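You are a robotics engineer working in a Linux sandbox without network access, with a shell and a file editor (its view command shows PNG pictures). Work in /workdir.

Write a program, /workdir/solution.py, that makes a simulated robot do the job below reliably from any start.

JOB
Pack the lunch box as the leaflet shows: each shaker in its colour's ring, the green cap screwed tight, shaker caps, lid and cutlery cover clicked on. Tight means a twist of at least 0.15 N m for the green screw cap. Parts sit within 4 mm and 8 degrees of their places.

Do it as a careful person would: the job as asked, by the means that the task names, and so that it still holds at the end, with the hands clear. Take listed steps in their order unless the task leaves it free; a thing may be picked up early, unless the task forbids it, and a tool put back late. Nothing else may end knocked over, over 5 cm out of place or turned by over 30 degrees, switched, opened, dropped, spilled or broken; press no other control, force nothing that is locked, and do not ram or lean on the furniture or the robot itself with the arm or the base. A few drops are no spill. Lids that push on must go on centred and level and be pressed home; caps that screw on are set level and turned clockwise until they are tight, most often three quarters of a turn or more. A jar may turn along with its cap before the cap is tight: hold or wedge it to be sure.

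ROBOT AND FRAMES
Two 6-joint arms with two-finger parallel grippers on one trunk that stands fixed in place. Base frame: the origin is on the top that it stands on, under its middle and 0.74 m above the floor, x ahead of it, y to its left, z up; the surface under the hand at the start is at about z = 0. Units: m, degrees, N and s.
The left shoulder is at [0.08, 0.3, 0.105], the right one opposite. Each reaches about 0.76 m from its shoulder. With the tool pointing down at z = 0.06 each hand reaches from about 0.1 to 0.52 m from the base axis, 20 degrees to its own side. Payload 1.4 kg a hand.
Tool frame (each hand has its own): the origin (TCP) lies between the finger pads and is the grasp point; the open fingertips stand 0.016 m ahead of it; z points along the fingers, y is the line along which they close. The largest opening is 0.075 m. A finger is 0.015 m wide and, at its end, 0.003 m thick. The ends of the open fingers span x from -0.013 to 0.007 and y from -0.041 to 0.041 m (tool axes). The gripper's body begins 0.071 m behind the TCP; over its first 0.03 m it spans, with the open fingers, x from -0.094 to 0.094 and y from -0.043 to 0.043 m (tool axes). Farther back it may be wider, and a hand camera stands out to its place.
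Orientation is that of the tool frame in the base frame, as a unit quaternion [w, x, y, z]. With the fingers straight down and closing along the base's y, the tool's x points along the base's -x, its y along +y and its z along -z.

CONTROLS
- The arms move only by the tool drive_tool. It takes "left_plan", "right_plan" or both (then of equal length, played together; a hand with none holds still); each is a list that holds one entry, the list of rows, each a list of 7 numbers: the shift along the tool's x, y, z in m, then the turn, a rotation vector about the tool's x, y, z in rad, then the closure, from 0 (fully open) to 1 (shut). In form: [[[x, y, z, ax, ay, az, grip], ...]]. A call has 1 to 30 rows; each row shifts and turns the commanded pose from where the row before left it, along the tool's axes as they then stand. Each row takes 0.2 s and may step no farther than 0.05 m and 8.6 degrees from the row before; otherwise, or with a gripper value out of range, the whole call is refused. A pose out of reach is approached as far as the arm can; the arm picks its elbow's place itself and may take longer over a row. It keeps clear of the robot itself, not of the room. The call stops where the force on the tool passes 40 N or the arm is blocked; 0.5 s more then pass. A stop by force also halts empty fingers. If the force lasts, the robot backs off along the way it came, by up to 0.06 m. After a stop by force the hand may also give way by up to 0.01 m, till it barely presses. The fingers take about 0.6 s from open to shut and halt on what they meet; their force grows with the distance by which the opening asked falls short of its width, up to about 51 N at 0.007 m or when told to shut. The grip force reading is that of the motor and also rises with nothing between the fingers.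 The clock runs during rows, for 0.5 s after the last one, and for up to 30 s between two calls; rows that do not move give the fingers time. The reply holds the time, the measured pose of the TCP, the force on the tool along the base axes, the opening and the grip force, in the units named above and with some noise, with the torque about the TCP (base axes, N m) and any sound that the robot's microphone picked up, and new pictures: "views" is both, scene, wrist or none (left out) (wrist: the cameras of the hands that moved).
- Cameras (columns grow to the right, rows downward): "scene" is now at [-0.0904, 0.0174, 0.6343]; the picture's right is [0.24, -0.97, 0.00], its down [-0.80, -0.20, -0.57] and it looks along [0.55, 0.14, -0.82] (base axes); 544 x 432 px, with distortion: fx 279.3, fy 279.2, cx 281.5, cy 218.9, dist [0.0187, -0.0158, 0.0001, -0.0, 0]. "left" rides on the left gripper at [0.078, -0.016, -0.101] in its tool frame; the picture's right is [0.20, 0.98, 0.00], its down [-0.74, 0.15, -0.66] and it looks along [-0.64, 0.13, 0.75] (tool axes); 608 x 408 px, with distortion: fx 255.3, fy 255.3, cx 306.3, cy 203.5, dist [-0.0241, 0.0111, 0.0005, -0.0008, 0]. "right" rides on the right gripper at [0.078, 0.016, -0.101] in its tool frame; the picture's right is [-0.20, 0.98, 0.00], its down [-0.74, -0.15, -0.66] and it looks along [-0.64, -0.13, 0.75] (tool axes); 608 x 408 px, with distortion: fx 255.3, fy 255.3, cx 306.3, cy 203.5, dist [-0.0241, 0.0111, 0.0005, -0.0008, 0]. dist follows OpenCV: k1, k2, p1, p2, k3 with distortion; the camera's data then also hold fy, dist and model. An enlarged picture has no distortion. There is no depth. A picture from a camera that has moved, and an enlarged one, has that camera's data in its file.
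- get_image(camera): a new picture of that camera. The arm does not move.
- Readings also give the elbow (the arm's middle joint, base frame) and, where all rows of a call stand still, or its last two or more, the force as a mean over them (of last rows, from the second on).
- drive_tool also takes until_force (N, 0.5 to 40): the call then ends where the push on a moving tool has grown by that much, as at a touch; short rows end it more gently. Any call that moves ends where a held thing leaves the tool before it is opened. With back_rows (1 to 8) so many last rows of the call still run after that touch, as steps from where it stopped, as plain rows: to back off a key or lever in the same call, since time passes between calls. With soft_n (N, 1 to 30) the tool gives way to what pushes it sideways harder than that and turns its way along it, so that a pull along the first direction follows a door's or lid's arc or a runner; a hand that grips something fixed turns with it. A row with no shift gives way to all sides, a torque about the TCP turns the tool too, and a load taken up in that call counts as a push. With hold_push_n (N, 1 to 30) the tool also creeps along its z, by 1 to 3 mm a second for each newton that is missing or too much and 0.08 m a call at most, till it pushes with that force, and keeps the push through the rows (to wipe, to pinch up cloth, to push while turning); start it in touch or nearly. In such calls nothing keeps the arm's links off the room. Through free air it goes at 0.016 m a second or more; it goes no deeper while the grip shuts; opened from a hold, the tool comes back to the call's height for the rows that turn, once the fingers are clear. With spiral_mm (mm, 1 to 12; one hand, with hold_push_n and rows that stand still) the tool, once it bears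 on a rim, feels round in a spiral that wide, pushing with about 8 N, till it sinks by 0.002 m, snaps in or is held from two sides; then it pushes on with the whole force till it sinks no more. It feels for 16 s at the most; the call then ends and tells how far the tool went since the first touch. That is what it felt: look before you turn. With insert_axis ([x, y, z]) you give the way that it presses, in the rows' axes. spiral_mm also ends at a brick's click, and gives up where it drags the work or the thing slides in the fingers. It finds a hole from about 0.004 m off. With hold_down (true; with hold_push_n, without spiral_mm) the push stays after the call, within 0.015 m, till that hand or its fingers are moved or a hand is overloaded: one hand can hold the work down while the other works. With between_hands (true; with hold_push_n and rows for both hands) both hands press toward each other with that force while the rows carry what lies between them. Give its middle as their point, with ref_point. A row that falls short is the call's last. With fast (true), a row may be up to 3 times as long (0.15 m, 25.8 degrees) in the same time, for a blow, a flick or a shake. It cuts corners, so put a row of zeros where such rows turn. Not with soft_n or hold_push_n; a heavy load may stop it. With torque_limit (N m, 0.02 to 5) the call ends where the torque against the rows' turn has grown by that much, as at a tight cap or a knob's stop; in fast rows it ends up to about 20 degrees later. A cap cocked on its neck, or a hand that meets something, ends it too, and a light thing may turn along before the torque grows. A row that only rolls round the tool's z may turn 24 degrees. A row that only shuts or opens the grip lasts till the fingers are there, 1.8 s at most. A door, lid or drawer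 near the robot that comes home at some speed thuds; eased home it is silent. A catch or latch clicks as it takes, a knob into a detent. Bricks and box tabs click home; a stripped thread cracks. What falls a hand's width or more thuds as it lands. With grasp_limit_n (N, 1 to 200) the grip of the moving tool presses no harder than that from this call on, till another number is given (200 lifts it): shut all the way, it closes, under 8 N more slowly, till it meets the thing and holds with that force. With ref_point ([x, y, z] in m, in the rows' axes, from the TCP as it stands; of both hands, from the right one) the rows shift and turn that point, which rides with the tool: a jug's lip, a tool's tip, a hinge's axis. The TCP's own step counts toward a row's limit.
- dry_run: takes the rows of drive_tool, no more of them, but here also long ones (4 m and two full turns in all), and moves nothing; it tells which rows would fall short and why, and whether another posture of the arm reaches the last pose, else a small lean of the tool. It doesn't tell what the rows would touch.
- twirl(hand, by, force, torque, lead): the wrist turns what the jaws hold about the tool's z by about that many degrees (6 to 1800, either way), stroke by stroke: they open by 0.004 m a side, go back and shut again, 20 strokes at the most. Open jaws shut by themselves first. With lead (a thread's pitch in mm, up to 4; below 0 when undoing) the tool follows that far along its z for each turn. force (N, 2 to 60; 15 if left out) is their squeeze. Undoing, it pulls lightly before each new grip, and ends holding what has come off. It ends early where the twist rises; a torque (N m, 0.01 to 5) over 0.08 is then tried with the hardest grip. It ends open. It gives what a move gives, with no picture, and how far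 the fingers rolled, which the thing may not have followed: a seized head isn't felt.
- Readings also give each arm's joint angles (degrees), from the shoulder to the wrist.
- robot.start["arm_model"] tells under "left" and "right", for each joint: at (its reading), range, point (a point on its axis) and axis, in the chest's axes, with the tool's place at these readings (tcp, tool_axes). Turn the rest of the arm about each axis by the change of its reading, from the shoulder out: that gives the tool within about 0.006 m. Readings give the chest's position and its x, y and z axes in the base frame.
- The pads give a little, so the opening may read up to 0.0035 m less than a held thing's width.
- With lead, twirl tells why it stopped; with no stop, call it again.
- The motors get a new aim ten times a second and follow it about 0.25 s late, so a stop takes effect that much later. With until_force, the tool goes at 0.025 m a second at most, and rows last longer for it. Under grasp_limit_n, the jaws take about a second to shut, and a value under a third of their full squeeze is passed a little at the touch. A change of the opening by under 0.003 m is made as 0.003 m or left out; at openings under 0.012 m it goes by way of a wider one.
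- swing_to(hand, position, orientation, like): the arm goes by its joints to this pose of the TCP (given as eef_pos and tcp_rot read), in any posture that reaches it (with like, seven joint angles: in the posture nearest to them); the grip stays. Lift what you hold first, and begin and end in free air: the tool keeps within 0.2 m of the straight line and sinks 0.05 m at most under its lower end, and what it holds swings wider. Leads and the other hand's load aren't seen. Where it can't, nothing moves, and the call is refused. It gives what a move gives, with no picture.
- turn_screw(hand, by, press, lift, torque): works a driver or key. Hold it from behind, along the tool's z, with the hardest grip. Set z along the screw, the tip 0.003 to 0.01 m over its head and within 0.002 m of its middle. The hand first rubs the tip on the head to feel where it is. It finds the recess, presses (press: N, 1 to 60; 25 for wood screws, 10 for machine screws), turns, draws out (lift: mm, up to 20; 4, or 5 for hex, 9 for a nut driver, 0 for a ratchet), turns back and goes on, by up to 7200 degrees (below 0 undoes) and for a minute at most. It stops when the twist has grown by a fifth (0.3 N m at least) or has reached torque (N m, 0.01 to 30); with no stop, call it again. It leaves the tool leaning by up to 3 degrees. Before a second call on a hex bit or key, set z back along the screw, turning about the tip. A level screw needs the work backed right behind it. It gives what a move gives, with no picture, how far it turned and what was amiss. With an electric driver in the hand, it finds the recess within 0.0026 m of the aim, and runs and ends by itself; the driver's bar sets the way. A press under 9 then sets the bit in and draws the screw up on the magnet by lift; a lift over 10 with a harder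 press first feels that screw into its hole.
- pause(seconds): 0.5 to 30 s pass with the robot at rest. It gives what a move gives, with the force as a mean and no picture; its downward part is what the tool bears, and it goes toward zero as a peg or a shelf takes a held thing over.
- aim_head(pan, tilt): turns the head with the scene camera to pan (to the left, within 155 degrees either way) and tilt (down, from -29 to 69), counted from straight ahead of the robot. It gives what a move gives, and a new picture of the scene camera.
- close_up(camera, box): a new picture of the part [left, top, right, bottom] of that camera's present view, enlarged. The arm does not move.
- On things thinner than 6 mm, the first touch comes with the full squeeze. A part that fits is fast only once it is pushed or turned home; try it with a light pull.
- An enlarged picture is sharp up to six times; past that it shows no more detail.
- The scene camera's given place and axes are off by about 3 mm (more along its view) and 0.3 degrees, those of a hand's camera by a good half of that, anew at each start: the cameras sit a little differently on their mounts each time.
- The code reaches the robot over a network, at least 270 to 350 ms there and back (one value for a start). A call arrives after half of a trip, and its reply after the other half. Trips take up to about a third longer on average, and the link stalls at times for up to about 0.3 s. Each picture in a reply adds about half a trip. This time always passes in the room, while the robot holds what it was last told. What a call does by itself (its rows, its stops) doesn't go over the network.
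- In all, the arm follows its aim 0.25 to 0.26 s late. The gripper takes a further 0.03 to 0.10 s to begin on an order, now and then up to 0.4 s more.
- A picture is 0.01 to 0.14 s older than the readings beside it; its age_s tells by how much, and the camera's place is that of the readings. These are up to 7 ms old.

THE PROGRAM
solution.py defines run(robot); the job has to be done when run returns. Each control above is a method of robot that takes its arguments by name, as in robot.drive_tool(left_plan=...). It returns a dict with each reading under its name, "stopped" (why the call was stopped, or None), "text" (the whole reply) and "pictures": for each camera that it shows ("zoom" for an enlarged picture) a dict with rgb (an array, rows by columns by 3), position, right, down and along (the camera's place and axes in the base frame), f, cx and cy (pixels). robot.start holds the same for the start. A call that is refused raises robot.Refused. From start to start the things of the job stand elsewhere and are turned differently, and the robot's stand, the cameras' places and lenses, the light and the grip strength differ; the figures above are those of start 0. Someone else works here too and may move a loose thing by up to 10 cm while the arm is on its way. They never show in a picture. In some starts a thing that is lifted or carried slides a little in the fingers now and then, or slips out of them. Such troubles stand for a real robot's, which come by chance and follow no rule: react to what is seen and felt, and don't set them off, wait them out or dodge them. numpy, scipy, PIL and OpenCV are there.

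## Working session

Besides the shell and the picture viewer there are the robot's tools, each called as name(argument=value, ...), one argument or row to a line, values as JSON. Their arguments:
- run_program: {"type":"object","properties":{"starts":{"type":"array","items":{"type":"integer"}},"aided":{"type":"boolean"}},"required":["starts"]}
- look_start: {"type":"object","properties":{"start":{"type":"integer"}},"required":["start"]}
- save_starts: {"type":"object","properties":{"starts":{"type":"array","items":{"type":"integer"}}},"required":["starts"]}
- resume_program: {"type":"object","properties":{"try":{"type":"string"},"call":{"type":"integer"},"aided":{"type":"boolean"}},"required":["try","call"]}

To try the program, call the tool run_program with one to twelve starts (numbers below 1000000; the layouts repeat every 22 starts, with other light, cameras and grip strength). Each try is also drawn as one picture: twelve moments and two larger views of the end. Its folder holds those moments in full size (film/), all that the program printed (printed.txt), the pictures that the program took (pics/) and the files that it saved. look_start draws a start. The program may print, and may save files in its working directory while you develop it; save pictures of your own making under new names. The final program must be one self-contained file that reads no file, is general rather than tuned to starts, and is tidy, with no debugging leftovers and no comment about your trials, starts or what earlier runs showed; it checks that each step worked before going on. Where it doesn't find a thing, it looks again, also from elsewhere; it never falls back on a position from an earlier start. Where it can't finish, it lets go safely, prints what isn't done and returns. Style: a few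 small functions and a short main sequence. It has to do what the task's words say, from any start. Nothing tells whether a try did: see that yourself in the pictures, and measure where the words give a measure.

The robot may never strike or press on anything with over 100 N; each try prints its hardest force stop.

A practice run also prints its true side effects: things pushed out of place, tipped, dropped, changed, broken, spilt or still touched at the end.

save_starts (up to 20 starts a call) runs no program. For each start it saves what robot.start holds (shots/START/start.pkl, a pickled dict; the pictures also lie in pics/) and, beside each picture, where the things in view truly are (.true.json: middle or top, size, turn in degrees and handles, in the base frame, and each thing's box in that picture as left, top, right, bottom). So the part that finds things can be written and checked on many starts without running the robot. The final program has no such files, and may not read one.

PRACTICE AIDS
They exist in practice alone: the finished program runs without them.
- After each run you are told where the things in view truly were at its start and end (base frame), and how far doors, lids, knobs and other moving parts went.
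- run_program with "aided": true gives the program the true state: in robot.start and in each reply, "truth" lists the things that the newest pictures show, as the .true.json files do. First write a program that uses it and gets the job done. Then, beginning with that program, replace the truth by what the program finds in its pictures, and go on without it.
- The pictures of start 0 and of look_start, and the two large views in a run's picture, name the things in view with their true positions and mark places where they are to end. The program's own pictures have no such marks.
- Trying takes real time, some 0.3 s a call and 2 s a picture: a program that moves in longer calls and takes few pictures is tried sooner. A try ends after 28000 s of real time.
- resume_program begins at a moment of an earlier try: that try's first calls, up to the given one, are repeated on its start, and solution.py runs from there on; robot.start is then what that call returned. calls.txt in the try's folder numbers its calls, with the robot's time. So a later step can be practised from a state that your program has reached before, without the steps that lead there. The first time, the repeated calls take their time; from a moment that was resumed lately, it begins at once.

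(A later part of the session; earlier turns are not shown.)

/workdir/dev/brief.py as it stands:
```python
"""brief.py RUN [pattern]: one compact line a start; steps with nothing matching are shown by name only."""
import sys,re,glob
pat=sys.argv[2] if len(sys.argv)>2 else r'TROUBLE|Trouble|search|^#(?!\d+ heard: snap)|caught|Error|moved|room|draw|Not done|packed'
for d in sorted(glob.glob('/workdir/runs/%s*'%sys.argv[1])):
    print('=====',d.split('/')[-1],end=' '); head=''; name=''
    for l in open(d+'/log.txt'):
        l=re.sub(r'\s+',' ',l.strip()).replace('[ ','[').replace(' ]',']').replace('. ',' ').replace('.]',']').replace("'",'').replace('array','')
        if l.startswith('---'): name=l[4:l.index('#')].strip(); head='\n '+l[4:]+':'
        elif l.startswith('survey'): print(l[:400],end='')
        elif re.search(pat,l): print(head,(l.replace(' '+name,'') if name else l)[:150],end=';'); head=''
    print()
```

run_program(
  starts=[166,167,168,169,170,171,172,173,180,181,182,183],
  aided=true,
)

```text
start 166: the program ran to its end; ended at 1892 s after 860 calls; force stops 0; side effects: none; picture: runs/038_start166/film.png
truly, at the start (base frame, m): lunch box middle [0.242, 0.378, 0.021], turned -9.0 degrees; long divider middle [0.485, 0.383, 0.024], turned -99.0 degrees; short divider middle [0.442, 0.39, 0.024], turned -99.0 degrees; ice pack middle [0.217, -0.005, 0.018], turned -33.0 degrees; frittata square middle [0.221, 0.226, 0.015], turned -58.0 degrees; frittata square middle [0.356, 0.072, 0.019], turned -67.0 degrees; orange tomato middle [0.364, -0.004, 0.012], turned -135.0 degrees; orange tomato middle [0.612, 0.098, 0.012], turned 14.0 degrees; orange tomato middle [0.493, 0.15, 0.018], turned 133.0 degrees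; dressing pot middle [0.364, 0.237, 0.022], turned 143.0 degrees; salt shaker middle [0.158, 0.138, 0.022], turned 127.0 degrees; pepper shaker middle [0.278, 0.117, 0.022], turned -14.0 degrees; travel fork middle [0.438, 0.587, 0.016], turned -73.0 degrees; travel spoon middle [0.489, 0.602, 0.016], turned -73.0 degrees; green screw cap middle [0.521, -0.003, 0.008], turned -158.0 degrees; white shaker cap middle [0.432, 0.273, 0.006], turned -43.0 degrees
truly, at the end (base frame, m): lunch box middle [0.261, 0.395, 0.021], turned -49.0 degrees; travel fork middle [0.251, 0.385, 0.063], turned -49.0 degrees; travel spoon middle [0.27, 0.403, 0.063], turned -48.0 degrees; lunch box lid middle [0.261, 0.395, 0.054], turned -49.0 degrees; cutlery cover middle [0.261, 0.395, 0.077], turned 131.0 degrees; tomato dish middle [0.24, -0.765, 0.005], turned -90.0 degrees; serving platter middle [0.365, -0.49, 0.008], turned -90.0 degrees
calls 860 t 1891.6 cpu 82 MB 297

start 167: the program ran to its end; ended at 2202 s after 1053 calls; force stops 0; side effects: none; picture: runs/038_start167/film.png
truly, at the start (base frame, m): lunch box middle [0.195, 0.459, 0.021], turned -94.0 degrees; long divider middle [0.489, 0.422, 0.024], turned -83.0 degrees; short divider middle [0.445, 0.416, 0.024], turned -83.0 degrees; ice pack middle [0.589, 0.123, 0.018], turned 92.0 degrees; frittata square middle [0.37, 0.3, 0.021], turned -44.0 degrees; frittata square middle [0.403, 0.111, 0.015], turned -163.0 degrees; orange tomato middle [0.319, 0.191, 0.012], turned 17.0 degrees; orange tomato middle [0.39, 0.204, 0.018], turned -67.0 degrees; orange tomato middle [0.229, 0.082, 0.012], turned 163.0 degrees; dressing pot middle [0.256, 0.214, 0.022], turned -126.0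 degrees; salt shaker middle [0.18, 0.051, 0.022], turned 51.0 degrees; pepper shaker middle [0.252, 0.286, 0.022], turned 22.0 degrees; travel fork middle [0.365, 0.674, 0.016], turned -118.0 degrees; travel spoon middle [0.412, 0.65, 0.016], turned -118.0 degrees; green screw cap middle [0.072, 0.13, 0.008], turned -111.0 degrees; white shaker cap middle [0.313, 0.457, 0.006], turned -139.0 degrees
truly, at the end (base frame, m): lunch box middle [0.137, 0.504, 0.021], turned -35.0 degrees; travel fork middle [0.13, 0.492, 0.063], turned -35.0 degrees; travel spoon middle [0.144, 0.514, 0.063], turned -35.0 degrees; lunch box lid middle [0.137, 0.504, 0.054], turned 145.0 degrees; cutlery cover middle [0.137, 0.504, 0.077], turned 145.0 degrees; cutlery rest middle [0.39, 0.664, 0.006], turned -118.0 degrees; serving platter middle [0.365, -0.39, 0.008], turned -90.0 degrees
calls 1053 t 2201.9 cpu 87 MB 303

start 168: the program ran to its end; ended at 2115 s after 975 calls; force stops 0; side effects: none; picture: runs/038_start168/film.png
truly, at the start (base frame, m): lunch box middle [0.251, 0.389, 0.021], turned -170.0 degrees; long divider middle [0.476, 0.361, 0.024], turned -92.0 degrees; short divider middle [0.432, 0.363, 0.024], turned -92.0 degrees; ice pack middle [0.244, 0.103, 0.018], turned -14.0 degrees; frittata square middle [0.161, 0.193, 0.015], turned -117.0 degrees; frittata square middle [0.422, 0.028, 0.019], turned 175.0 degrees; orange tomato middle [0.584, 0.02, 0.012], turned 90.0 degrees; orange tomato middle [0.291, -0.035, 0.012], turned 178.0 degrees; orange tomato middle [0.442, 0.134, 0.012], turned 8.0 degrees; dressing pot middle [0.075, 0.143, 0.022], turned -81.0 degrees; salt shaker middle [0.251, 0.027, 0.022],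 turned 155.0 degrees; pepper shaker middle [0.501, -0.02, 0.022], turned 151.0 degrees; travel fork middle [0.395, 0.579, 0.016], turned -98.0 degrees; travel spoon middle [0.448, 0.572, 0.016], turned -98.0 degrees; green screw cap middle [0.343, 0.241, 0.008], turned 146.0 degrees; white shaker cap middle [0.255, 0.206, 0.006], turned -10.0 degrees
truly, at the end (base frame, m): lunch box middle [0.261, 0.416, 0.021], turned 141.0 degrees; travel fork middle [0.267, 0.426, 0.063], turned 141.0 degrees; travel spoon middle [0.252, 0.404, 0.063], turned 140.0 degrees; lunch box lid middle [0.261, 0.416, 0.054], turned 141.0 degrees; cutlery cover middle [0.261, 0.416, 0.077], turned 140.0 degrees; tomato dish middle [0.24, -0.765, 0.005], turned -90.0 degrees; serving platter middle [0.365, -0.49, 0.008], turned -90.0 degrees; cutlery rest middle [0.422, 0.578, 0.006], turned -98.0 degrees
calls 975 t 2114.4 cpu 93 MB 324

start 169: the program ran to its end; ended at 1862 s after 868 calls; force stops 0; side effects: none; picture: runs/038_start169/film.png
truly, at the start (base frame, m): lunch box middle [0.298, 0.319, 0.021], turned -82.0 degrees; long divider middle [0.491, 0.242, 0.024], turned -93.0 degrees; short divider middle [0.447, 0.245, 0.024], turned -93.0 degrees; ice pack middle [0.32, 0.004, 0.018], turned -75.0 degrees; frittata square middle [0.603, -0.12, 0.015], turned 100.0 degrees; frittata square middle [0.567, -0.044, 0.015], turned 22.0 degrees; orange tomato middle [0.353, -0.137, 0.012], turned 180.0 degrees; orange tomato middle [0.376, -0.091, 0.012], turned -96.0 degrees; orange tomato middle [0.312, -0.087, 0.012], turned 95.0 degrees; dressing pot middle [0.222, -0.022, 0.022], turned 72.0 degrees; salt shaker middle [0.213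, 0.159, 0.022], turned 77.0 degrees; pepper shaker middle [0.297, 0.143, 0.022], turned -42.0 degrees; travel fork middle [0.368, 0.538, 0.016], turned -95.0 degrees; travel spoon middle [0.421, 0.534, 0.016], turned -95.0 degrees; green screw cap middle [0.139, 0.146, 0.008], turned 147.0 degrees; white shaker cap middle [0.188, -0.11, 0.006], turned 150.0 degrees
truly, at the end (base frame, m): lunch box middle [0.296, 0.322, 0.021], turned -82.0 degrees; travel fork middle [0.281, 0.32, 0.063], turned -82.0 degrees; travel spoon middle [0.309, 0.322, 0.063], turned -83.0 degrees; lunch box lid middle [0.296, 0.322, 0.054], turned -82.0 degrees; cutlery cover middle [0.296, 0.322, 0.077], turned -82.0 degrees; frittata wedge middle [0.272, -0.38, 0.025], turned 0.0 degrees; cutlery rest middle [0.395, 0.539, 0.006], turned -95.0 degrees; frittata wedge middle [0.272, -0.3, 0.025], turned 0.0 degrees
calls 868 t 1861.7 cpu 76 MB 296

start 170: the program ran to its end; ended at 1829 s after 880 calls; force stops 0; side effects: none; picture: runs/038_start170/film.png
truly, at the start (base frame, m): lunch box middle [0.201, 0.517, 0.021], turned -90.0 degrees; long divider middle [0.369, 0.505, 0.024], turned -90.0 degrees; short divider middle [0.325, 0.505, 0.024], turned -90.0 degrees; ice pack middle [0.205, 0.255, 0.018], turned 4.0 degrees; frittata square middle [0.423, 0.111, 0.015], turned 38.0 degrees; frittata square middle [0.204, 0.17, 0.015], turned 155.0 degrees; orange tomato middle [0.309, 0.356, 0.012], turned 144.0 degrees; orange tomato middle [0.472, 0.286, 0.012], turned 107.0 degrees; orange tomato middle [0.288, 0.209, 0.018], turned 68.0 degrees; salt shaker middle [-0.044, 0.152, 0.022], turned -130.0 degrees; pepper shaker middle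 [0.013, 0.45, 0.022], turned 163.0 degrees; travel fork middle [0.268, 0.735, 0.016], turned -105.0 degrees; travel spoon middle [0.319, 0.722, 0.016], turned -105.0 degrees; green screw cap middle [-0.039, 0.259, 0.008], turned -74.0 degrees; white shaker cap middle [-0.045, 0.422, 0.006], turned 89.0 degrees; black shaker cap middle [0.115, 0.161, 0.006], turned -20.0 degrees
truly, at the end (base frame, m): lunch box middle [0.201, 0.516, 0.021], turned -90.0 degrees; travel fork middle [0.188, 0.515, 0.063], turned -90.0 degrees; travel spoon middle [0.213, 0.517, 0.063], turned -90.0 degrees; lunch box lid middle [0.201, 0.516, 0.054], turned 90.0 degrees; cutlery cover middle [0.201, 0.516, 0.077], turned 90.0 degrees; divider holder middle [0.347, 0.505, 0.009], turned -89.0 degrees; cutlery rest middle [0.294, 0.731, 0.006], turned -105.0 degrees; serving platter middle [0.265, -0.34, 0.008], turned -90.0 degrees
calls 880 t 1828.9 cpu 82 MB 328

start 171: the program ran to its end; ended at 2167 s after 976 calls; force stops 0; side effects: none; picture: runs/038_start171/film.png
truly, at the start (base frame, m): lunch box middle [0.301, 0.306, 0.021], turned -88.0 degrees; long divider middle [0.479, 0.322, 0.024], turned -102.0 degrees; short divider middle [0.436, 0.331, 0.024], turned -102.0 degrees; ice pack middle [0.136, 0.162, 0.018], turned 180.0 degrees; frittata square middle [0.431, 0.159, 0.019], turned 36.0 degrees; frittata square middle [0.567, 0.01, 0.015], turned 27.0 degrees; orange tomato middle [0.454, 0.053, 0.012], turned -82.0 degrees; orange tomato middle [0.414, -0.036, 0.012], turned 23.0 degrees; orange tomato middle [0.298, -0.058, 0.012], turned -88.0 degrees; dressing pot middle [0.281, 0.114, 0.022], turned -131.0 degrees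; salt shaker middle [0.133, -0.076, 0.022], turned -55.0 degrees; pepper shaker middle [0.27, 0.009, 0.022], turned -27.0 degrees; travel fork middle [0.427, 0.54, 0.016], turned -92.0 degrees; travel spoon middle [0.479, 0.538, 0.016], turned -92.0 degrees; white shaker cap middle [0.63, 0.024, 0.006], turned -155.0 degrees; black shaker cap middle [0.202, 0.014, 0.006], turned 26.0 degrees
truly, at the end (base frame, m): lunch box middle [0.299, 0.309, 0.021], turned -88.0 degrees; travel fork middle [0.287, 0.307, 0.063], turned -88.0 degrees; travel spoon middle [0.312, 0.309, 0.063], turned -89.0 degrees; lunch box lid middle [0.299, 0.309, 0.054], turned -88.0 degrees; cutlery cover middle [0.299, 0.309, 0.077], turned 91.0 degrees; serving platter middle [0.365, -0.54, 0.008], turned -90.0 degrees; frittata wedge middle [0.272, -0.33, 0.025], turned 0.0 degrees; tomato dish middle [0.24, -0.815, 0.005], turned -90.0 degrees
truly, parts that move: green gift box right inner wall turns from 90 (shut) to 0 (open) degrees: 0 at the start, 0 to 0 on the way, 0 at the end
calls 976 t 2166.4 cpu 91 MB 417

start 172: the program ran to its end; ended at 1894 s after 865 calls; force stops 0; side effects: none; picture: runs/038_start172/film.png
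truly, at the start (base frame, m): lunch box middle [0.295, 0.193, 0.021], turned -92.0 degrees; long divider middle [0.489, 0.166, 0.024], turned -82.0 degrees; short divider middle [0.446, 0.16, 0.024], turned -82.0 degrees; ice pack middle [0.069, 0.138, 0.018], turned 163.0 degrees; frittata square middle [0.462, -0.159, 0.021], turned -57.0 degrees; frittata square middle [0.396, 0.026, 0.015], turned -103.0 degrees; orange tomato middle [0.074, -0.066, 0.012], turned 169.0 degrees; orange tomato middle [0.339, -0.24, 0.012], turned -149.0 degrees; orange tomato middle [0.392, -0.168, 0.018], turned -160.0 degrees; dressing pot middle [0.294, -0.132, 0.022], turned -131.0 degrees; salt shaker middle [0.178, -0.065, 0.022], turned -109.0 degrees; pepper shaker middle [0.098, -0.129, 0.022], turned -171.0 degrees; travel fork middle [0.415, 0.422, 0.016], turned -95.0 degrees; travel spoon middle [0.468, 0.418, 0.016], turned -95.0 degrees; green screw cap middle [0.182, -0.207, 0.008], turned -3.0 degrees; white shaker cap middle [0.464, -0.25, 0.006], turned -19.0 degrees
truly, at the end (base frame, m): lunch box middle [0.286, 0.196, 0.021], turned -92.0 degrees; travel fork middle [0.273, 0.197, 0.063], turned -92.0 degrees; travel spoon middle [0.3, 0.195, 0.063], turned -92.0 degrees; lunch box lid middle [0.286, 0.196, 0.054], turned -92.0 degrees; cutlery cover middle [0.286, 0.196, 0.077], turned -92.0 degrees; frittata wedge middle [0.272, -0.48, 0.025], turned 0.0 degrees; frittata wedge middle [0.272, -0.4, 0.025], turned 0.0 degrees; frittata wedge middle [0.404, -0.48, 0.025], turned 180.0 degrees; frittata board middle [0.338, -0.4, 0.006], turned -90.0 degrees; frittata wedge middle [0.272, -0.32, 0.025], turned 0.0 degrees; serving platter middle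 [0.365, -0.69, 0.008], turned -90.0 degrees; pepper tin middle [0.16, 0.845, 0.009], turned 4.0 degrees; frittata wedge middle [0.404, -0.4, 0.025], turned 180.0 degrees
calls 865 t 1893.6 cpu 88 MB 297

start 173: the program ran to its end; ended at 368 s after 140 calls; force stops 0; side effects: none; picture: runs/038_start173/film.png
truly, at the start (base frame, m): lunch box middle [0.31, 0.164, 0.021], turned -84.0 degrees; long divider middle [0.487, 0.118, 0.024], turned -94.0 degrees; short divider middle [0.443, 0.121, 0.024], turned -94.0 degrees; ice pack middle [0.251, -0.02, 0.018], turned -86.0 degrees; frittata square middle [0.444, -0.24, 0.015], turned -13.0 degrees; frittata square middle [0.418, -0.133, 0.021], turned -24.0 degrees; orange tomato middle [0.212, -0.101, 0.012], turned -89.0 degrees; orange tomato middle [0.616, -0.157, 0.012], turned 74.0 degrees; orange tomato middle [0.157, -0.056, 0.012], turned 95.0 degrees; dressing pot middle [0.165, 0.094, 0.022], turned -169.0 degrees; salt shaker middle [0.33, 0.009, 0.022], turned -83.0 degrees; pepper shaker middle [0.188, -0.269, 0.022], turned 17.0 degrees; travel fork middle [0.402, 0.424, 0.016], turned -98.0 degrees; travel spoon middle [0.455, 0.417, 0.016], turned -98.0 degrees; green screw cap middle [0.132, 0.028, 0.008], turned 17.0 degrees; white shaker cap middle [0.277, -0.109, 0.006], turned 126.0 degrees
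truly, at the end (base frame, m): lunch box middle [0.31, 0.164, 0.021], turned -84.0 degrees; long divider middle [0.484, 0.113, 0.024], turned -94.0 degrees; short divider middle [0.441, 0.121, 0.024], turned -94.0 degrees; ice pack middle [0.251, -0.02, 0.018], turned -86.0 degrees; frittata square middle [0.444, -0.24, 0.015], turned -13.0 degrees; frittata square middle [0.418, -0.133, 0.021], turned -24.0 degrees; orange tomato middle [0.212, -0.101, 0.012], turned -89.0 degrees; orange tomato middle [0.616, -0.157, 0.012], turned 74.0 degrees; orange tomato middle [0.157, -0.056, 0.012], turned 95.0 degrees; dressing pot middle [0.165, 0.094, 0.022], turned -169.0 degrees; salt shaker middle [0.33, 0.009, 0.022], turned -83.0 degrees; pepper shaker middle [0.188, -0.269, 0.022], turned 17.0 degrees; travel fork middle [0.402, 0.424, 0.016], turned -98.0 degrees; travel spoon middle [0.455, 0.417, 0.016], turned -98.0 degrees; green screw cap middle [0.132, 0.028, 0.008], turned 17.0 degrees; white shaker cap middle [0.277, -0.109, 0.006], turned 126.0 degrees
calls 140 t 368.2 cpu 40 MB 278

start 180: the program ran to its end; ended at 1969 s after 897 calls; force stops 1, the hardest at 40 N; side effects: none; picture: runs/038_start180/film.png
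truly, at the start (base frame, m): lunch box middle [0.323, -0.131, 0.021], turned -89.0 degrees; long divider middle [0.481, -0.174, 0.024], turned -83.0 degrees; short divider middle [0.437, -0.179, 0.024], turned -83.0 degrees; ice pack middle [0.291, -0.365, 0.018], turned -176.0 degrees; frittata square middle [0.414, -0.292, 0.019], turned 11.0 degrees; frittata square middle [0.343, -0.516, 0.015], turned -14.0 degrees; orange tomato middle [0.406, -0.363, 0.018], turned 130.0 degrees; orange tomato middle [0.309, -0.305, 0.012], turned -150.0 degrees; orange tomato middle [0.55, -0.412, 0.012], turned 149.0 degrees; dressing pot middle [0.104, -0.026, 0.022], turned 83.0 degrees; salt shaker middle [0.082, -0.518, 0.022], turned -61.0 degrees; pepper shaker middle [0.246, -0.465, 0.022], turned 57.0 degrees; travel fork middle [0.421, 0.079, 0.016], turned -92.0 degrees; travel spoon middle [0.474, 0.077, 0.016], turned -92.0 degrees; green screw cap middle [0.146, -0.41, 0.008], turned -77.0 degrees; white shaker cap middle [0.528, -0.525, 0.006], turned -170.0 degrees
truly, at the end (base frame, m): lunch box middle [0.322, -0.132, 0.021], turned -89.0 degrees; travel fork middle [0.308, -0.136, 0.063], turned -89.0 degrees; travel spoon middle [0.334, -0.134, 0.063], turned -89.0 degrees; lunch box lid middle [0.322, -0.132, 0.054], turned 91.0 degrees; cutlery cover middle [0.322, -0.132, 0.077], turned 91.0 degrees; frittata wedge middle [0.272, -0.62, 0.025], turned 0.0 degrees; frittata wedge middle [0.272, -0.78, 0.025], turned 0.0 degrees; frittata board middle [0.338, -0.7, 0.006], turned -90.0 degrees
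truly, parts that move: green gift box right inner wall turns from 90 (shut) to 0 (open) degrees: 0 at the start, 0 to 0 on the way, 0 at the end; green gift box right lid wing turns from 90 (shut) to 0 (open) degrees: 0 at the start, 0 to 0 on the way, 0 at the end; green gift box right wall top turns from 90 (shut) to 0 (open) degrees: 0 at the start, 0 to 0 on the way, 0 at the end; green gift box right front ear turns from 90 (shut) to 0 (open) degrees: -0 at the start, -0 to -0 on the way, -0 at the end; green gift box right outer wall turns from 90 (shut) to 0 (open) degrees: -0 at the start, -0 to -0 on the way, -0 at the end; green gift box right back ear turns from 90 (shut) to 0 (open) degrees: 0 at the start, 0 to 0 on the way, 0 at the end; green gift box front wall turns from 90 (shut) to 0 (open) degrees: 0 at the start, 0 to 0 on the way, 0 at the end
calls 897 t 1968.9 cpu 79 MB 334

start 181: the program ran to its end; ended at 1900 s after 856 calls; force stops 0; side effects: none; picture: runs/038_start181/film.png
truly, at the start (base frame, m): lunch box middle [0.243, 0.207, 0.021], turned 177.0 degrees; long divider middle [0.453, 0.167, 0.024], turned -108.0 degrees; short divider middle [0.411, 0.181, 0.024], turned -108.0 degrees; ice pack middle [0.181, -0.206, 0.018], turned 17.0 degrees; frittata square middle [0.39, -0.093, 0.021], turned -72.0 degrees; frittata square middle [0.28, 0.02, 0.015], turned -88.0 degrees; orange tomato middle [0.331, -0.074, 0.012], turned 92.0 degrees; orange tomato middle [0.322, -0.122, 0.012], turned -72.0 degrees; orange tomato middle [0.105, -0.084, 0.012], turned 172.0 degrees; dressing pot middle [0.35, -0.192, 0.022], turned 160.0 degrees; salt shaker middle [0.226, 0.005, 0.022], turned 175.0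 degrees; pepper shaker middle [0.245, -0.049, 0.022], turned -59.0 degrees; travel fork middle [0.352, 0.407, 0.016], turned -122.0 degrees; travel spoon middle [0.396, 0.379, 0.016], turned -122.0 degrees; green screw cap middle [0.356, 0.049, 0.008], turned 171.0 degrees; white shaker cap middle [0.434, -0.218, 0.006], turned 10.0 degrees
truly, at the end (base frame, m): lunch box middle [0.251, 0.171, 0.021], turned -135.0 degrees; travel fork middle [0.241, 0.179, 0.063], turned -135.0 degrees; travel spoon middle [0.259, 0.16, 0.063], turned -136.0 degrees; lunch box lid middle [0.251, 0.171, 0.054], turned 45.0 degrees; cutlery cover middle [0.251, 0.171, 0.077], turned 45.0 degrees; frittata wedge middle [0.272, -0.48, 0.025], turned 0.0 degrees; frittata wedge middle [0.272, -0.4, 0.025], turned 0.0 degrees; frittata wedge middle [0.404, -0.48, 0.025], turned 180.0 degrees; frittata wedge middle [0.272, -0.32, 0.025], turned 0.0 degrees; frittata board middle [0.338, -0.4, 0.006], turned -90.0 degrees; serving platter middle [0.365, -0.69, 0.008], turned -90.0 degrees; frittata wedge middle [0.404, -0.4, 0.025], turned 180.0 degrees; pepper tin middle [0.16, 0.845, 0.009], turned 4.0 degrees; cutlery rest middle [0.375, 0.395, 0.006], turned -122.0 degrees
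calls 856 t 1900.0 cpu 89 MB 277

start 182: the program ran to its end; ended at 1785 s after 803 calls; force stops 0; side effects: none; picture: runs/038_start182/film.png
truly, at the start (base frame, m): lunch box middle [0.251, 0.362, 0.021], turned 132.0 degrees; long divider middle [0.483, 0.363, 0.024], turned -84.0 degrees; short divider middle [0.439, 0.358, 0.024], turned -84.0 degrees; ice pack middle [0.172, 0.15, 0.018], turned -169.0 degrees; frittata square middle [0.381, 0.096, 0.021], turned -40.0 degrees; frittata square middle [0.463, -0.032, 0.015], turned 157.0 degrees; orange tomato middle [0.469, 0.131, 0.018], turned 25.0 degrees; orange tomato middle [0.644, 0.079, 0.012], turned -162.0 degrees; orange tomato middle [0.425, 0.237, 0.012], turned -26.0 degrees; dressing pot middle [0.285, -0.048, 0.022], turned 94.0 degrees; salt shaker middle [0.063, 0.064, 0.022], turned 171.0 degrees; pepper shaker middle [0.124, -0.032, 0.022], turned -144.0 degrees; travel fork middle [0.416, 0.583, 0.016], turned -87.0 degrees; travel spoon middle [0.469, 0.586, 0.016], turned -87.0 degrees; green screw cap middle [0.332, 0.19, 0.008], turned -88.0 degrees; white shaker cap middle [0.275, 0.078, 0.006], turned -115.0 degrees
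truly, at the end (base frame, m): lunch box middle [0.261, 0.422, 0.021], turned 131.0 degrees; travel fork middle [0.271, 0.431, 0.063], turned 130.0 degrees; travel spoon middle [0.251, 0.413, 0.063], turned 130.0 degrees; lunch box lid middle [0.261, 0.422, 0.054], turned 131.0 degrees; cutlery cover middle [0.261, 0.422, 0.077], turned -49.0 degrees; tomato dish middle [0.24, -0.765, 0.005], turned -90.0 degrees; cutlery rest middle [0.442, 0.587, 0.006], turned -87.0 degrees
calls 803 t 1785.1 cpu 76 MB 271

start 183: the program ran to its end; ended at 1903 s after 867 calls; force stops 0; side effects: none; picture: runs/038_start183/film.png
truly, at the start (base frame, m): lunch box middle [0.3, 0.132, 0.021], turned -91.0 degrees; long divider middle [0.487, 0.163, 0.024], turned -77.0 degrees; short divider middle [0.444, 0.153, 0.024], turned -77.0 degrees; ice pack middle [0.315, -0.055, 0.018], turned -90.0 degrees; frittata square middle [0.431, -0.011, 0.019], turned 37.0 degrees; frittata square middle [0.25, -0.063, 0.015], turned -98.0 degrees; orange tomato middle [0.576, -0.112, 0.012], turned -27.0 degrees; orange tomato middle [0.508, -0.128, 0.018], turned -76.0 degrees; orange tomato middle [0.362, -0.218, 0.012], turned -68.0 degrees; dressing pot middle [0.136, 0.048, 0.022], turned -99.0 degrees; salt shaker middle [0.252, -0.143, 0.022], turned 76.0 degrees; pepper shaker middle [0.542, -0.226, 0.022], turned -44.0 degrees; travel fork middle [0.428, 0.376, 0.016], turned -69.0 degrees; travel spoon middle [0.478, 0.395, 0.016], turned -69.0 degrees; green screw cap middle [0.148, 0.175, 0.008], turned -144.0 degrees; white shaker cap middle [0.114, -0.156, 0.006], turned -32.0 degrees
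truly, at the end (base frame, m): lunch box middle [0.292, 0.131, 0.021], turned -91.0 degrees; travel fork middle [0.278, 0.13, 0.063], turned -92.0 degrees; travel spoon middle [0.304, 0.131, 0.063], turned -92.0 degrees; lunch box lid middle [0.292, 0.131, 0.054], turned 88.0 degrees; cutlery cover middle [0.292, 0.131, 0.077], turned 88.0 degrees; frittata wedge middle [0.272, -0.48, 0.025], turned 0.0 degrees; frittata wedge middle [0.272, -0.4, 0.025], turned 0.0 degrees; frittata wedge middle [0.404, -0.48, 0.025], turned 180.0 degrees; serving platter middle [0.365, -0.69, 0.008], turned -90.0 degrees; frittata board middle [0.338, -0.4, 0.006], turned -90.0 degrees; frittata wedge middle [0.272, -0.32, 0.025], turned 0.0 degrees; pepper tin middle [0.16, 0.845, 0.009], turned 4.0 degrees; frittata wedge middle [0.404, -0.4, 0.025], turned 180.0 degrees
calls 867 t 1903.0 cpu 78 MB 299
```

```bash
cd /workdir; python3 dev/brief.py 038 | cut -c1-700
```

```text
===== 038_start166 survey (([3.7, 1.6]), {tomato 3: ([-3., -0., 6., 0])})
 long divider # 84: room [24 24 -0 -0 0 -40] [74 0] left 0;
 ice pack # 234: caught [0.8 0.8 0.4 -0.2 0 0.1];
 tomato 1 # 280: #293 STOP stopped in row 3 (left hand): the held thing left the tool; the commanded pose is now the measured one;
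 green cap # 537: Trouble: the fingers missed the;
 spoon # 725: search 0.62 141 [-1 -0.7 -0 -0 0 -1.4];
 cover # 816: The lunch box is packed.;
===== 038_start167 survey (([-0.65, -0.75]), {ice pack: ([-6., -1., -0., 0])})
 long divider # 85: room [-12 -84 -0 0 0 60] [32 11] left 0;
 frittata 1 # 182: caught [-1 1.6 0 -0 0.1 0.1];
 frittata 2 # 231: caught [-1.6 1.8 0.1 0.1 0.2 0.1]; Trouble: the does not sit right;
 frittata 2 # 280: #293 STOP stopped in row 3 (left hand): the held thing left the tool; the commanded pose is now the measured one;
 ice pack # 315: caught [-1.3 1.9 0.8 0 0.2 0.1];
 lid # 745: Trouble: the frittata 1 does not sit right;
 lid # 792: Trouble: the frittata 1 does not sit right;
 frittata 1 # 806: #819 STOP stopped in row 3 (left hand): the held thing left the tool; the commanded pose is now the measured one; caught [-1.3 1.5 -0.4 0.2 0.3 0]; #840 STOP stopped in row 2 (left hand): the held thing left the tool; the commanded pose is now the measured one; #843 STOP stopped in row 1 (left hand): the held thing left the tool; the commanded pose is now the measured one; #844 STOP stopped (left hand): the held thing left the tool; the commanded pose is now the measured one; #844 stopped (left hand): the held thing left the tool; the commanded pose is now the measured one; #845 STOP stopped in row 2 (left hand): the held thing left the tool; the commanded pose is now the 
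 cover # 994: draw -2.833333333333333 [-56 54 57 23 86 85] [467 810 55] [-69 -86]; The lunch box is packed.;
===== 038_start168 survey (([2.7 , 0.35]), {pot: ([0., 4., 0., 0]), frittata 1: ([0., -0., 1., -4]), tomato 2: ([-3., -4., -1., 0])})
 long divider # 86: room [-24 -24 -0 0 -0 -50] [76 0] left 0; caught [-1.8 0.5 26.8 0.7 -0.1 0.1]; Trouble: the cannot be lined up with the box;
 long divider # 196: Trouble: the cannot be lined up with the box;
 long divider # 246: #272 STOP stopped in row 9 (left hand): the held thing left the tool; the commanded pose is now the measured one; Trouble: the left arm was stopped: stopped in row 9 (left hand): the held thing left the tool; the commanded pose is now the measured one;
 cover # 927: #970 STOP stopped in row 3 (left hand): it sank and bears again, or is held from two sides; the commanded pose is now the measured one; #970 the left tool went since the first touch: [0.0003, 0.0033, -0.0069]; The lunch box is packed.;
===== 038_start169 survey (([0.65, 4.25]), {frittata 1: ([2., 2., -4., 0])})
 frittata 2 # 215: caught [-0 2.4 0 0.3 0.1 0.1]; caught [-0.8 2.7 -0.2 0.2 0.1 0.1];
 cover # 798: The lunch box is packed.;
===== 038_start170 survey (([-4.3, 2.9]), {cover: ([-2., -4., -0., -1]), frittata 2: ([2., 1., -5., -0]), tomato 3: ([1., 0., -5., 0])})
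 tomato 2 # 318: #331 STOP stopped in row 3 (left hand): the held thing left the tool; the commanded pose is now the measured one;
 black cap # 475: moved 0.02 [-55.3 -24 -0 -0 0 -0];
 green cap # 537: caught [-0.4 0 10.4 0.3 0.3 0.1];
 lid # 640: #669 STOP stopped in row 15 (left hand): the held thing left the tool; the commanded pose is now the measured one; #669 heard: thud; Trouble: the left arm was stopped: stopped in row 15 (left hand): the held thing left the tool; the commanded pose is now the measured one;
 cover # 826: draw -1.6591785301651258 [-60 59 46 29 86 86] [438 852 55] [-62 -91]; The lunch box is packed.;
===== 038_start171 survey (([2 , 3.6]), {frittata 1: ([0., 0., -6., 0]), white cap: ([-6., -7., -0., 0])})
 frittata 1 # 155: Trouble: the left hand cannot get there with the;
 frittata 2 # 225: #243 STOP stopped in row 7 (left hand): the held thing left the tool; the commanded pose is now the measured one; Trouble: the left arm was stopped: stopped in row 7 (left hand): the held thing left the tool; the commanded pose is now the measured one;
 frittata 2 # 244: search 0.83 95 [3.4 -0.7 0 -0 0 0.8];
 tomato 2 # 422: moved tomato 3 0.27 [4.2 3.3 4.5 0 -0 0];
 pepper shaker # 490: #517 STOP stopped in row 3 (left hand): it sank and bears again, or is held from two sides; the commanded pose is now the measured one; #517 the left tool went since the first touch: [-0.0004, 0.0004, -0.0076];
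 salt shaker # 524: #552 STOP stopped in row 3 (left hand): it sank and bears again, or is held from two sides; the commanded pose is now the measured one; #552 the left tool went since the first touch: [-0.0002, -0.0007, -0.0078];
 white cap # 625: #642 right hand out of reach, approached as far as the arm can: row 3 (row 3: joint 3 at its end (1 is at the shoulder); short by 0.021 m and 3.0 degr; Trouble: the right arm was stopped: out of reach;
 lid # 809: moved 0.14 [-51.8 23.8 -0 0 -0 -0.5];
 cover # 925: The lunch box is packed.;
===== 038_start172 survey (([-1.6, -2.9]), {frittata 1: ([-4., -2., 1., -1])})
 tomato 3 # 351: moved green cap 0.22 [2.7 -9 -0.1 -0 -0 -0];
 pepper shaker # 388: #416 STOP stopped in row 3 (left hand): it sank and bears again, or is held from two sides; the commanded pose is now the measured one; #416 the left tool went since the first touch: [-0.0001, 0.0007, -0.0081];
 cover # 809: draw -4.833333333333333 [-29 57 36 61 90 -2] [545 569 58] [-96 -53]; The lunch box is packed.;
===== 038_start173 survey (([7.1 , -1.65]), {})
 long divider # 85: #107 left hand out of reach, approached as far as the arm can: row 5 (row 5: joint 4 at its end (1 is at the shoulder); short by 0.004 m and 0.0 degre; Trouble: the left arm was stopped: out of reach;
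 long divider # 108: Trouble: the left hand cannot get there with the;
 long divider # 110: Trouble: the left hand cannot get there with the;
 long divider # 112: Trouble: the left hand cannot get there with the;
 long divider # 114: Trouble: the left hand cannot get there with the;
 long divider # 116: Trouble: the left hand cannot get there with the;
 long divider # 118: Trouble: the left hand cannot get there with the;
 long divider # 120: Trouble: the left hand cannot get there with the;
 long divider # 122: Trouble: the left hand cannot get there with the;
 long divider # 124: Trouble: the left hand cannot get there with the; Not done:, short divider, frittata 1, frittata 2, ice pack, tomato 1, tomato 2, tomato 3, pepper shaker, salt shaker, pot, black cap, white cap, green;
===== 038_start180 survey (([-1 , 2.1]), {frittata 1: ([-72., -226., 0., -26]), tomato 1: ([-98., 58., -7., 0])})
 lid # 607: #660 the right tool went since the first touch: [0.0004, 0.0026, -0.0003]; caught [-0.9 5.4 -8.7 1.7 -0 0.2]; #688 STOP stopped in row 1 (right hand): the force on the tool passed its limit at 40 N (the readings are from after the stop); the commanded pose is ; #691 the right tool went since the first touch: [0.0011, 0.0052, -0.0032];
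 cover # 774: #804 STOP stopped in row 4 (left hand): the held thing left the tool; the commanded pose is now the measured one; Trouble: the left arm was stopped: stopped in row 4 (left hand): the held thing left the tool; the commanded pose is now the measured one;
 cover # 805: The lunch box is packed.;
===== 038_start181 survey (([-2 , -0.8]), {long divider: ([2., 9., 0., 0]), short divider: ([3., 9., 0., 0])})
 long divider # 88: room [-12 36 -1 0 -0 50] [82 0] left 0;
 green cap # 602: caught [-1.2 -1.6 10.4 -0.3 0.7 0.4];
 cover # 812: The lunch box is packed.;
===== 038_start182 survey (([2.9, 2.6]), {})
 long divider # 85: room [-0 -24 -0 0 0 -20] [38 0] left 0; search box 0.06 895 [37.6 -49.2 0 0 0 0.5];
 short divider # 138: search box 0.65 829 [2.7 -0.9 0 -0.5 0.1 -0.2];
 pepper shaker # 365: #391 STOP stopped in row 3 (left hand): it sank and bears again, or is held from two sides; the commanded pose is now the measured one; #391 the left tool went since the first touch: [0.0006, -0.0011, -0.0084];
 cover # 729: #776 the left tool went since the first touch: [0.0021, -0.0004, -0.0023]; caught [-3.9 -1.2 -3 -0.9 2.4 -0.5]; The lunch box is packed.;
===== 038_start183 survey (([0.4, -2.5]), {pepper shaker: ([-5., 0., 0., 0]), fork: ([0., 8., -0., -0])})
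 frittata 2 # 181: search 0.56 130 [1.8 -2.3 0.4 -0 -0 6.8]; Trouble: the left hand cannot get there with the;
 frittata 2 # 188: #206 STOP stopped in row 3 (right hand): the held thing left the tool; the commanded pose is now the measured one; caught [0 -0 1.8 -0.3 -0.3 -0.2]; caught [0.3 0.2 4 -0.2 -0.4 -0.1];
 ice pack # 265: caught [1.5 -0 2.3 0.2 -0.1 0.2];
 lid # 664: Trouble: the frittata 2 does not sit right;
 cover # 825: The lunch box is packed.;
```

```bash
cd /workdir; sed 's/  */ /g' runs/038_start173/log.txt | cut -c1-200 | tail -70
```

```text
left fingers 0.55 [-1.8 -1.3 1.7]
left 109 0.96 [-0.49 4.46 -1.18 -0.04 1.23 -1.19 -1.2 -1.12 2.72 -0.04 0.55 1.28 0.36 -0.65 -0.08 -0.22 -0.03]
left 110 0.7 [-0.25 4.3 -4.6 -0.02 0.53 -1.34 -0.97 -1.08 2.72 -0.02 0.49 1.26 0.54 -1.4 -0.04 -0.25 -0.03]
right fingers 0.49 [-1.8 -2. 3.4]
right 80 0.5 [ 2.01 0.7 -1.56 -0.11 -0.26 -0.27 -1.28 1.13 0.64 0.05 0.31 -0.29 -0.53 -0.35 -0.09 0.09 0.02]
right 80 0.48 [ 2. 0.74 -1.43 -0.13 -0.3 -0.2 -1.34 1.11 0.63 0.05 0.32 -0.28 -0.51 -0.34 -0.09 0.1 0.01]
== checkpoint calibrated call 84 t 242.4 cpu 37
survey (array([ 7.1 , -1.65]), {})
--- long divider # 85
plan long divider 3.8 ('left', -24.0) None 3.5 0.2
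 blur long divider 1.24
 side view 1.03 [ 0. -70. 15. -0. 24. -0.]
 locate long divider 0.9 225 [ 0.8 -1. 0.1 -0. -0. -0.1]
 settle 0 1.1 [-1.4 0.8 2.8]
 grasp long divider [-1.7 0.4 2.4 0. -0.1 -0.1] opening 2.4 3 53.6
 along long divider 0.44 233 5.53 0.72 [ 5.5 0.8 -0.2 -0.2 -0. 0.1]
 blur box 0.8
 locate box 0.88 379 [-2.1 3. 0.8 -0.1 -0.1 -0. ]
 along long divider 0.94 254 -2.64 -3.38 [-2.7 -1.2 -0.1 1. -0. 0.8]
 regrip [340. 440. 0. 0. -0. 90.]
#107 left hand out of reach, approached as far as the arm can: row 5 (row 5: joint 4 at its end (1 is at the shoulder); short by 0.004 m and 0.0 degrees)

Trouble: the left arm was stopped: out of reach
--- long divider # 108

Trouble: the left hand cannot get there with the long divider
--- long divider # 110

Trouble: the left hand cannot get there with the long divider
--- long divider # 112

Trouble: the left hand cannot get there with the long divider
--- long divider # 114

Trouble: the left hand cannot get there with the long divider
--- long divider # 116

Trouble: the left hand cannot get there with the long divider
--- long divider # 118

Trouble: the left hand cannot get there with the long divider
--- long divider # 120

Trouble: the left hand cannot get there with the long divider
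--- long divider # 122

Trouble: the left hand cannot get there with the long divider
--- long divider # 124

Trouble: the left hand cannot get there with the long divider
 settle 12 6.2 [ 9.9 0.2 -19.3]
Not done: long divider, short divider, frittata 1, frittata 2, ice pack, tomato 1, tomato 2, tomato 3, pepper shaker, salt shaker, pot, black cap, white cap, green cap, lid, spoon, fork, cover
```

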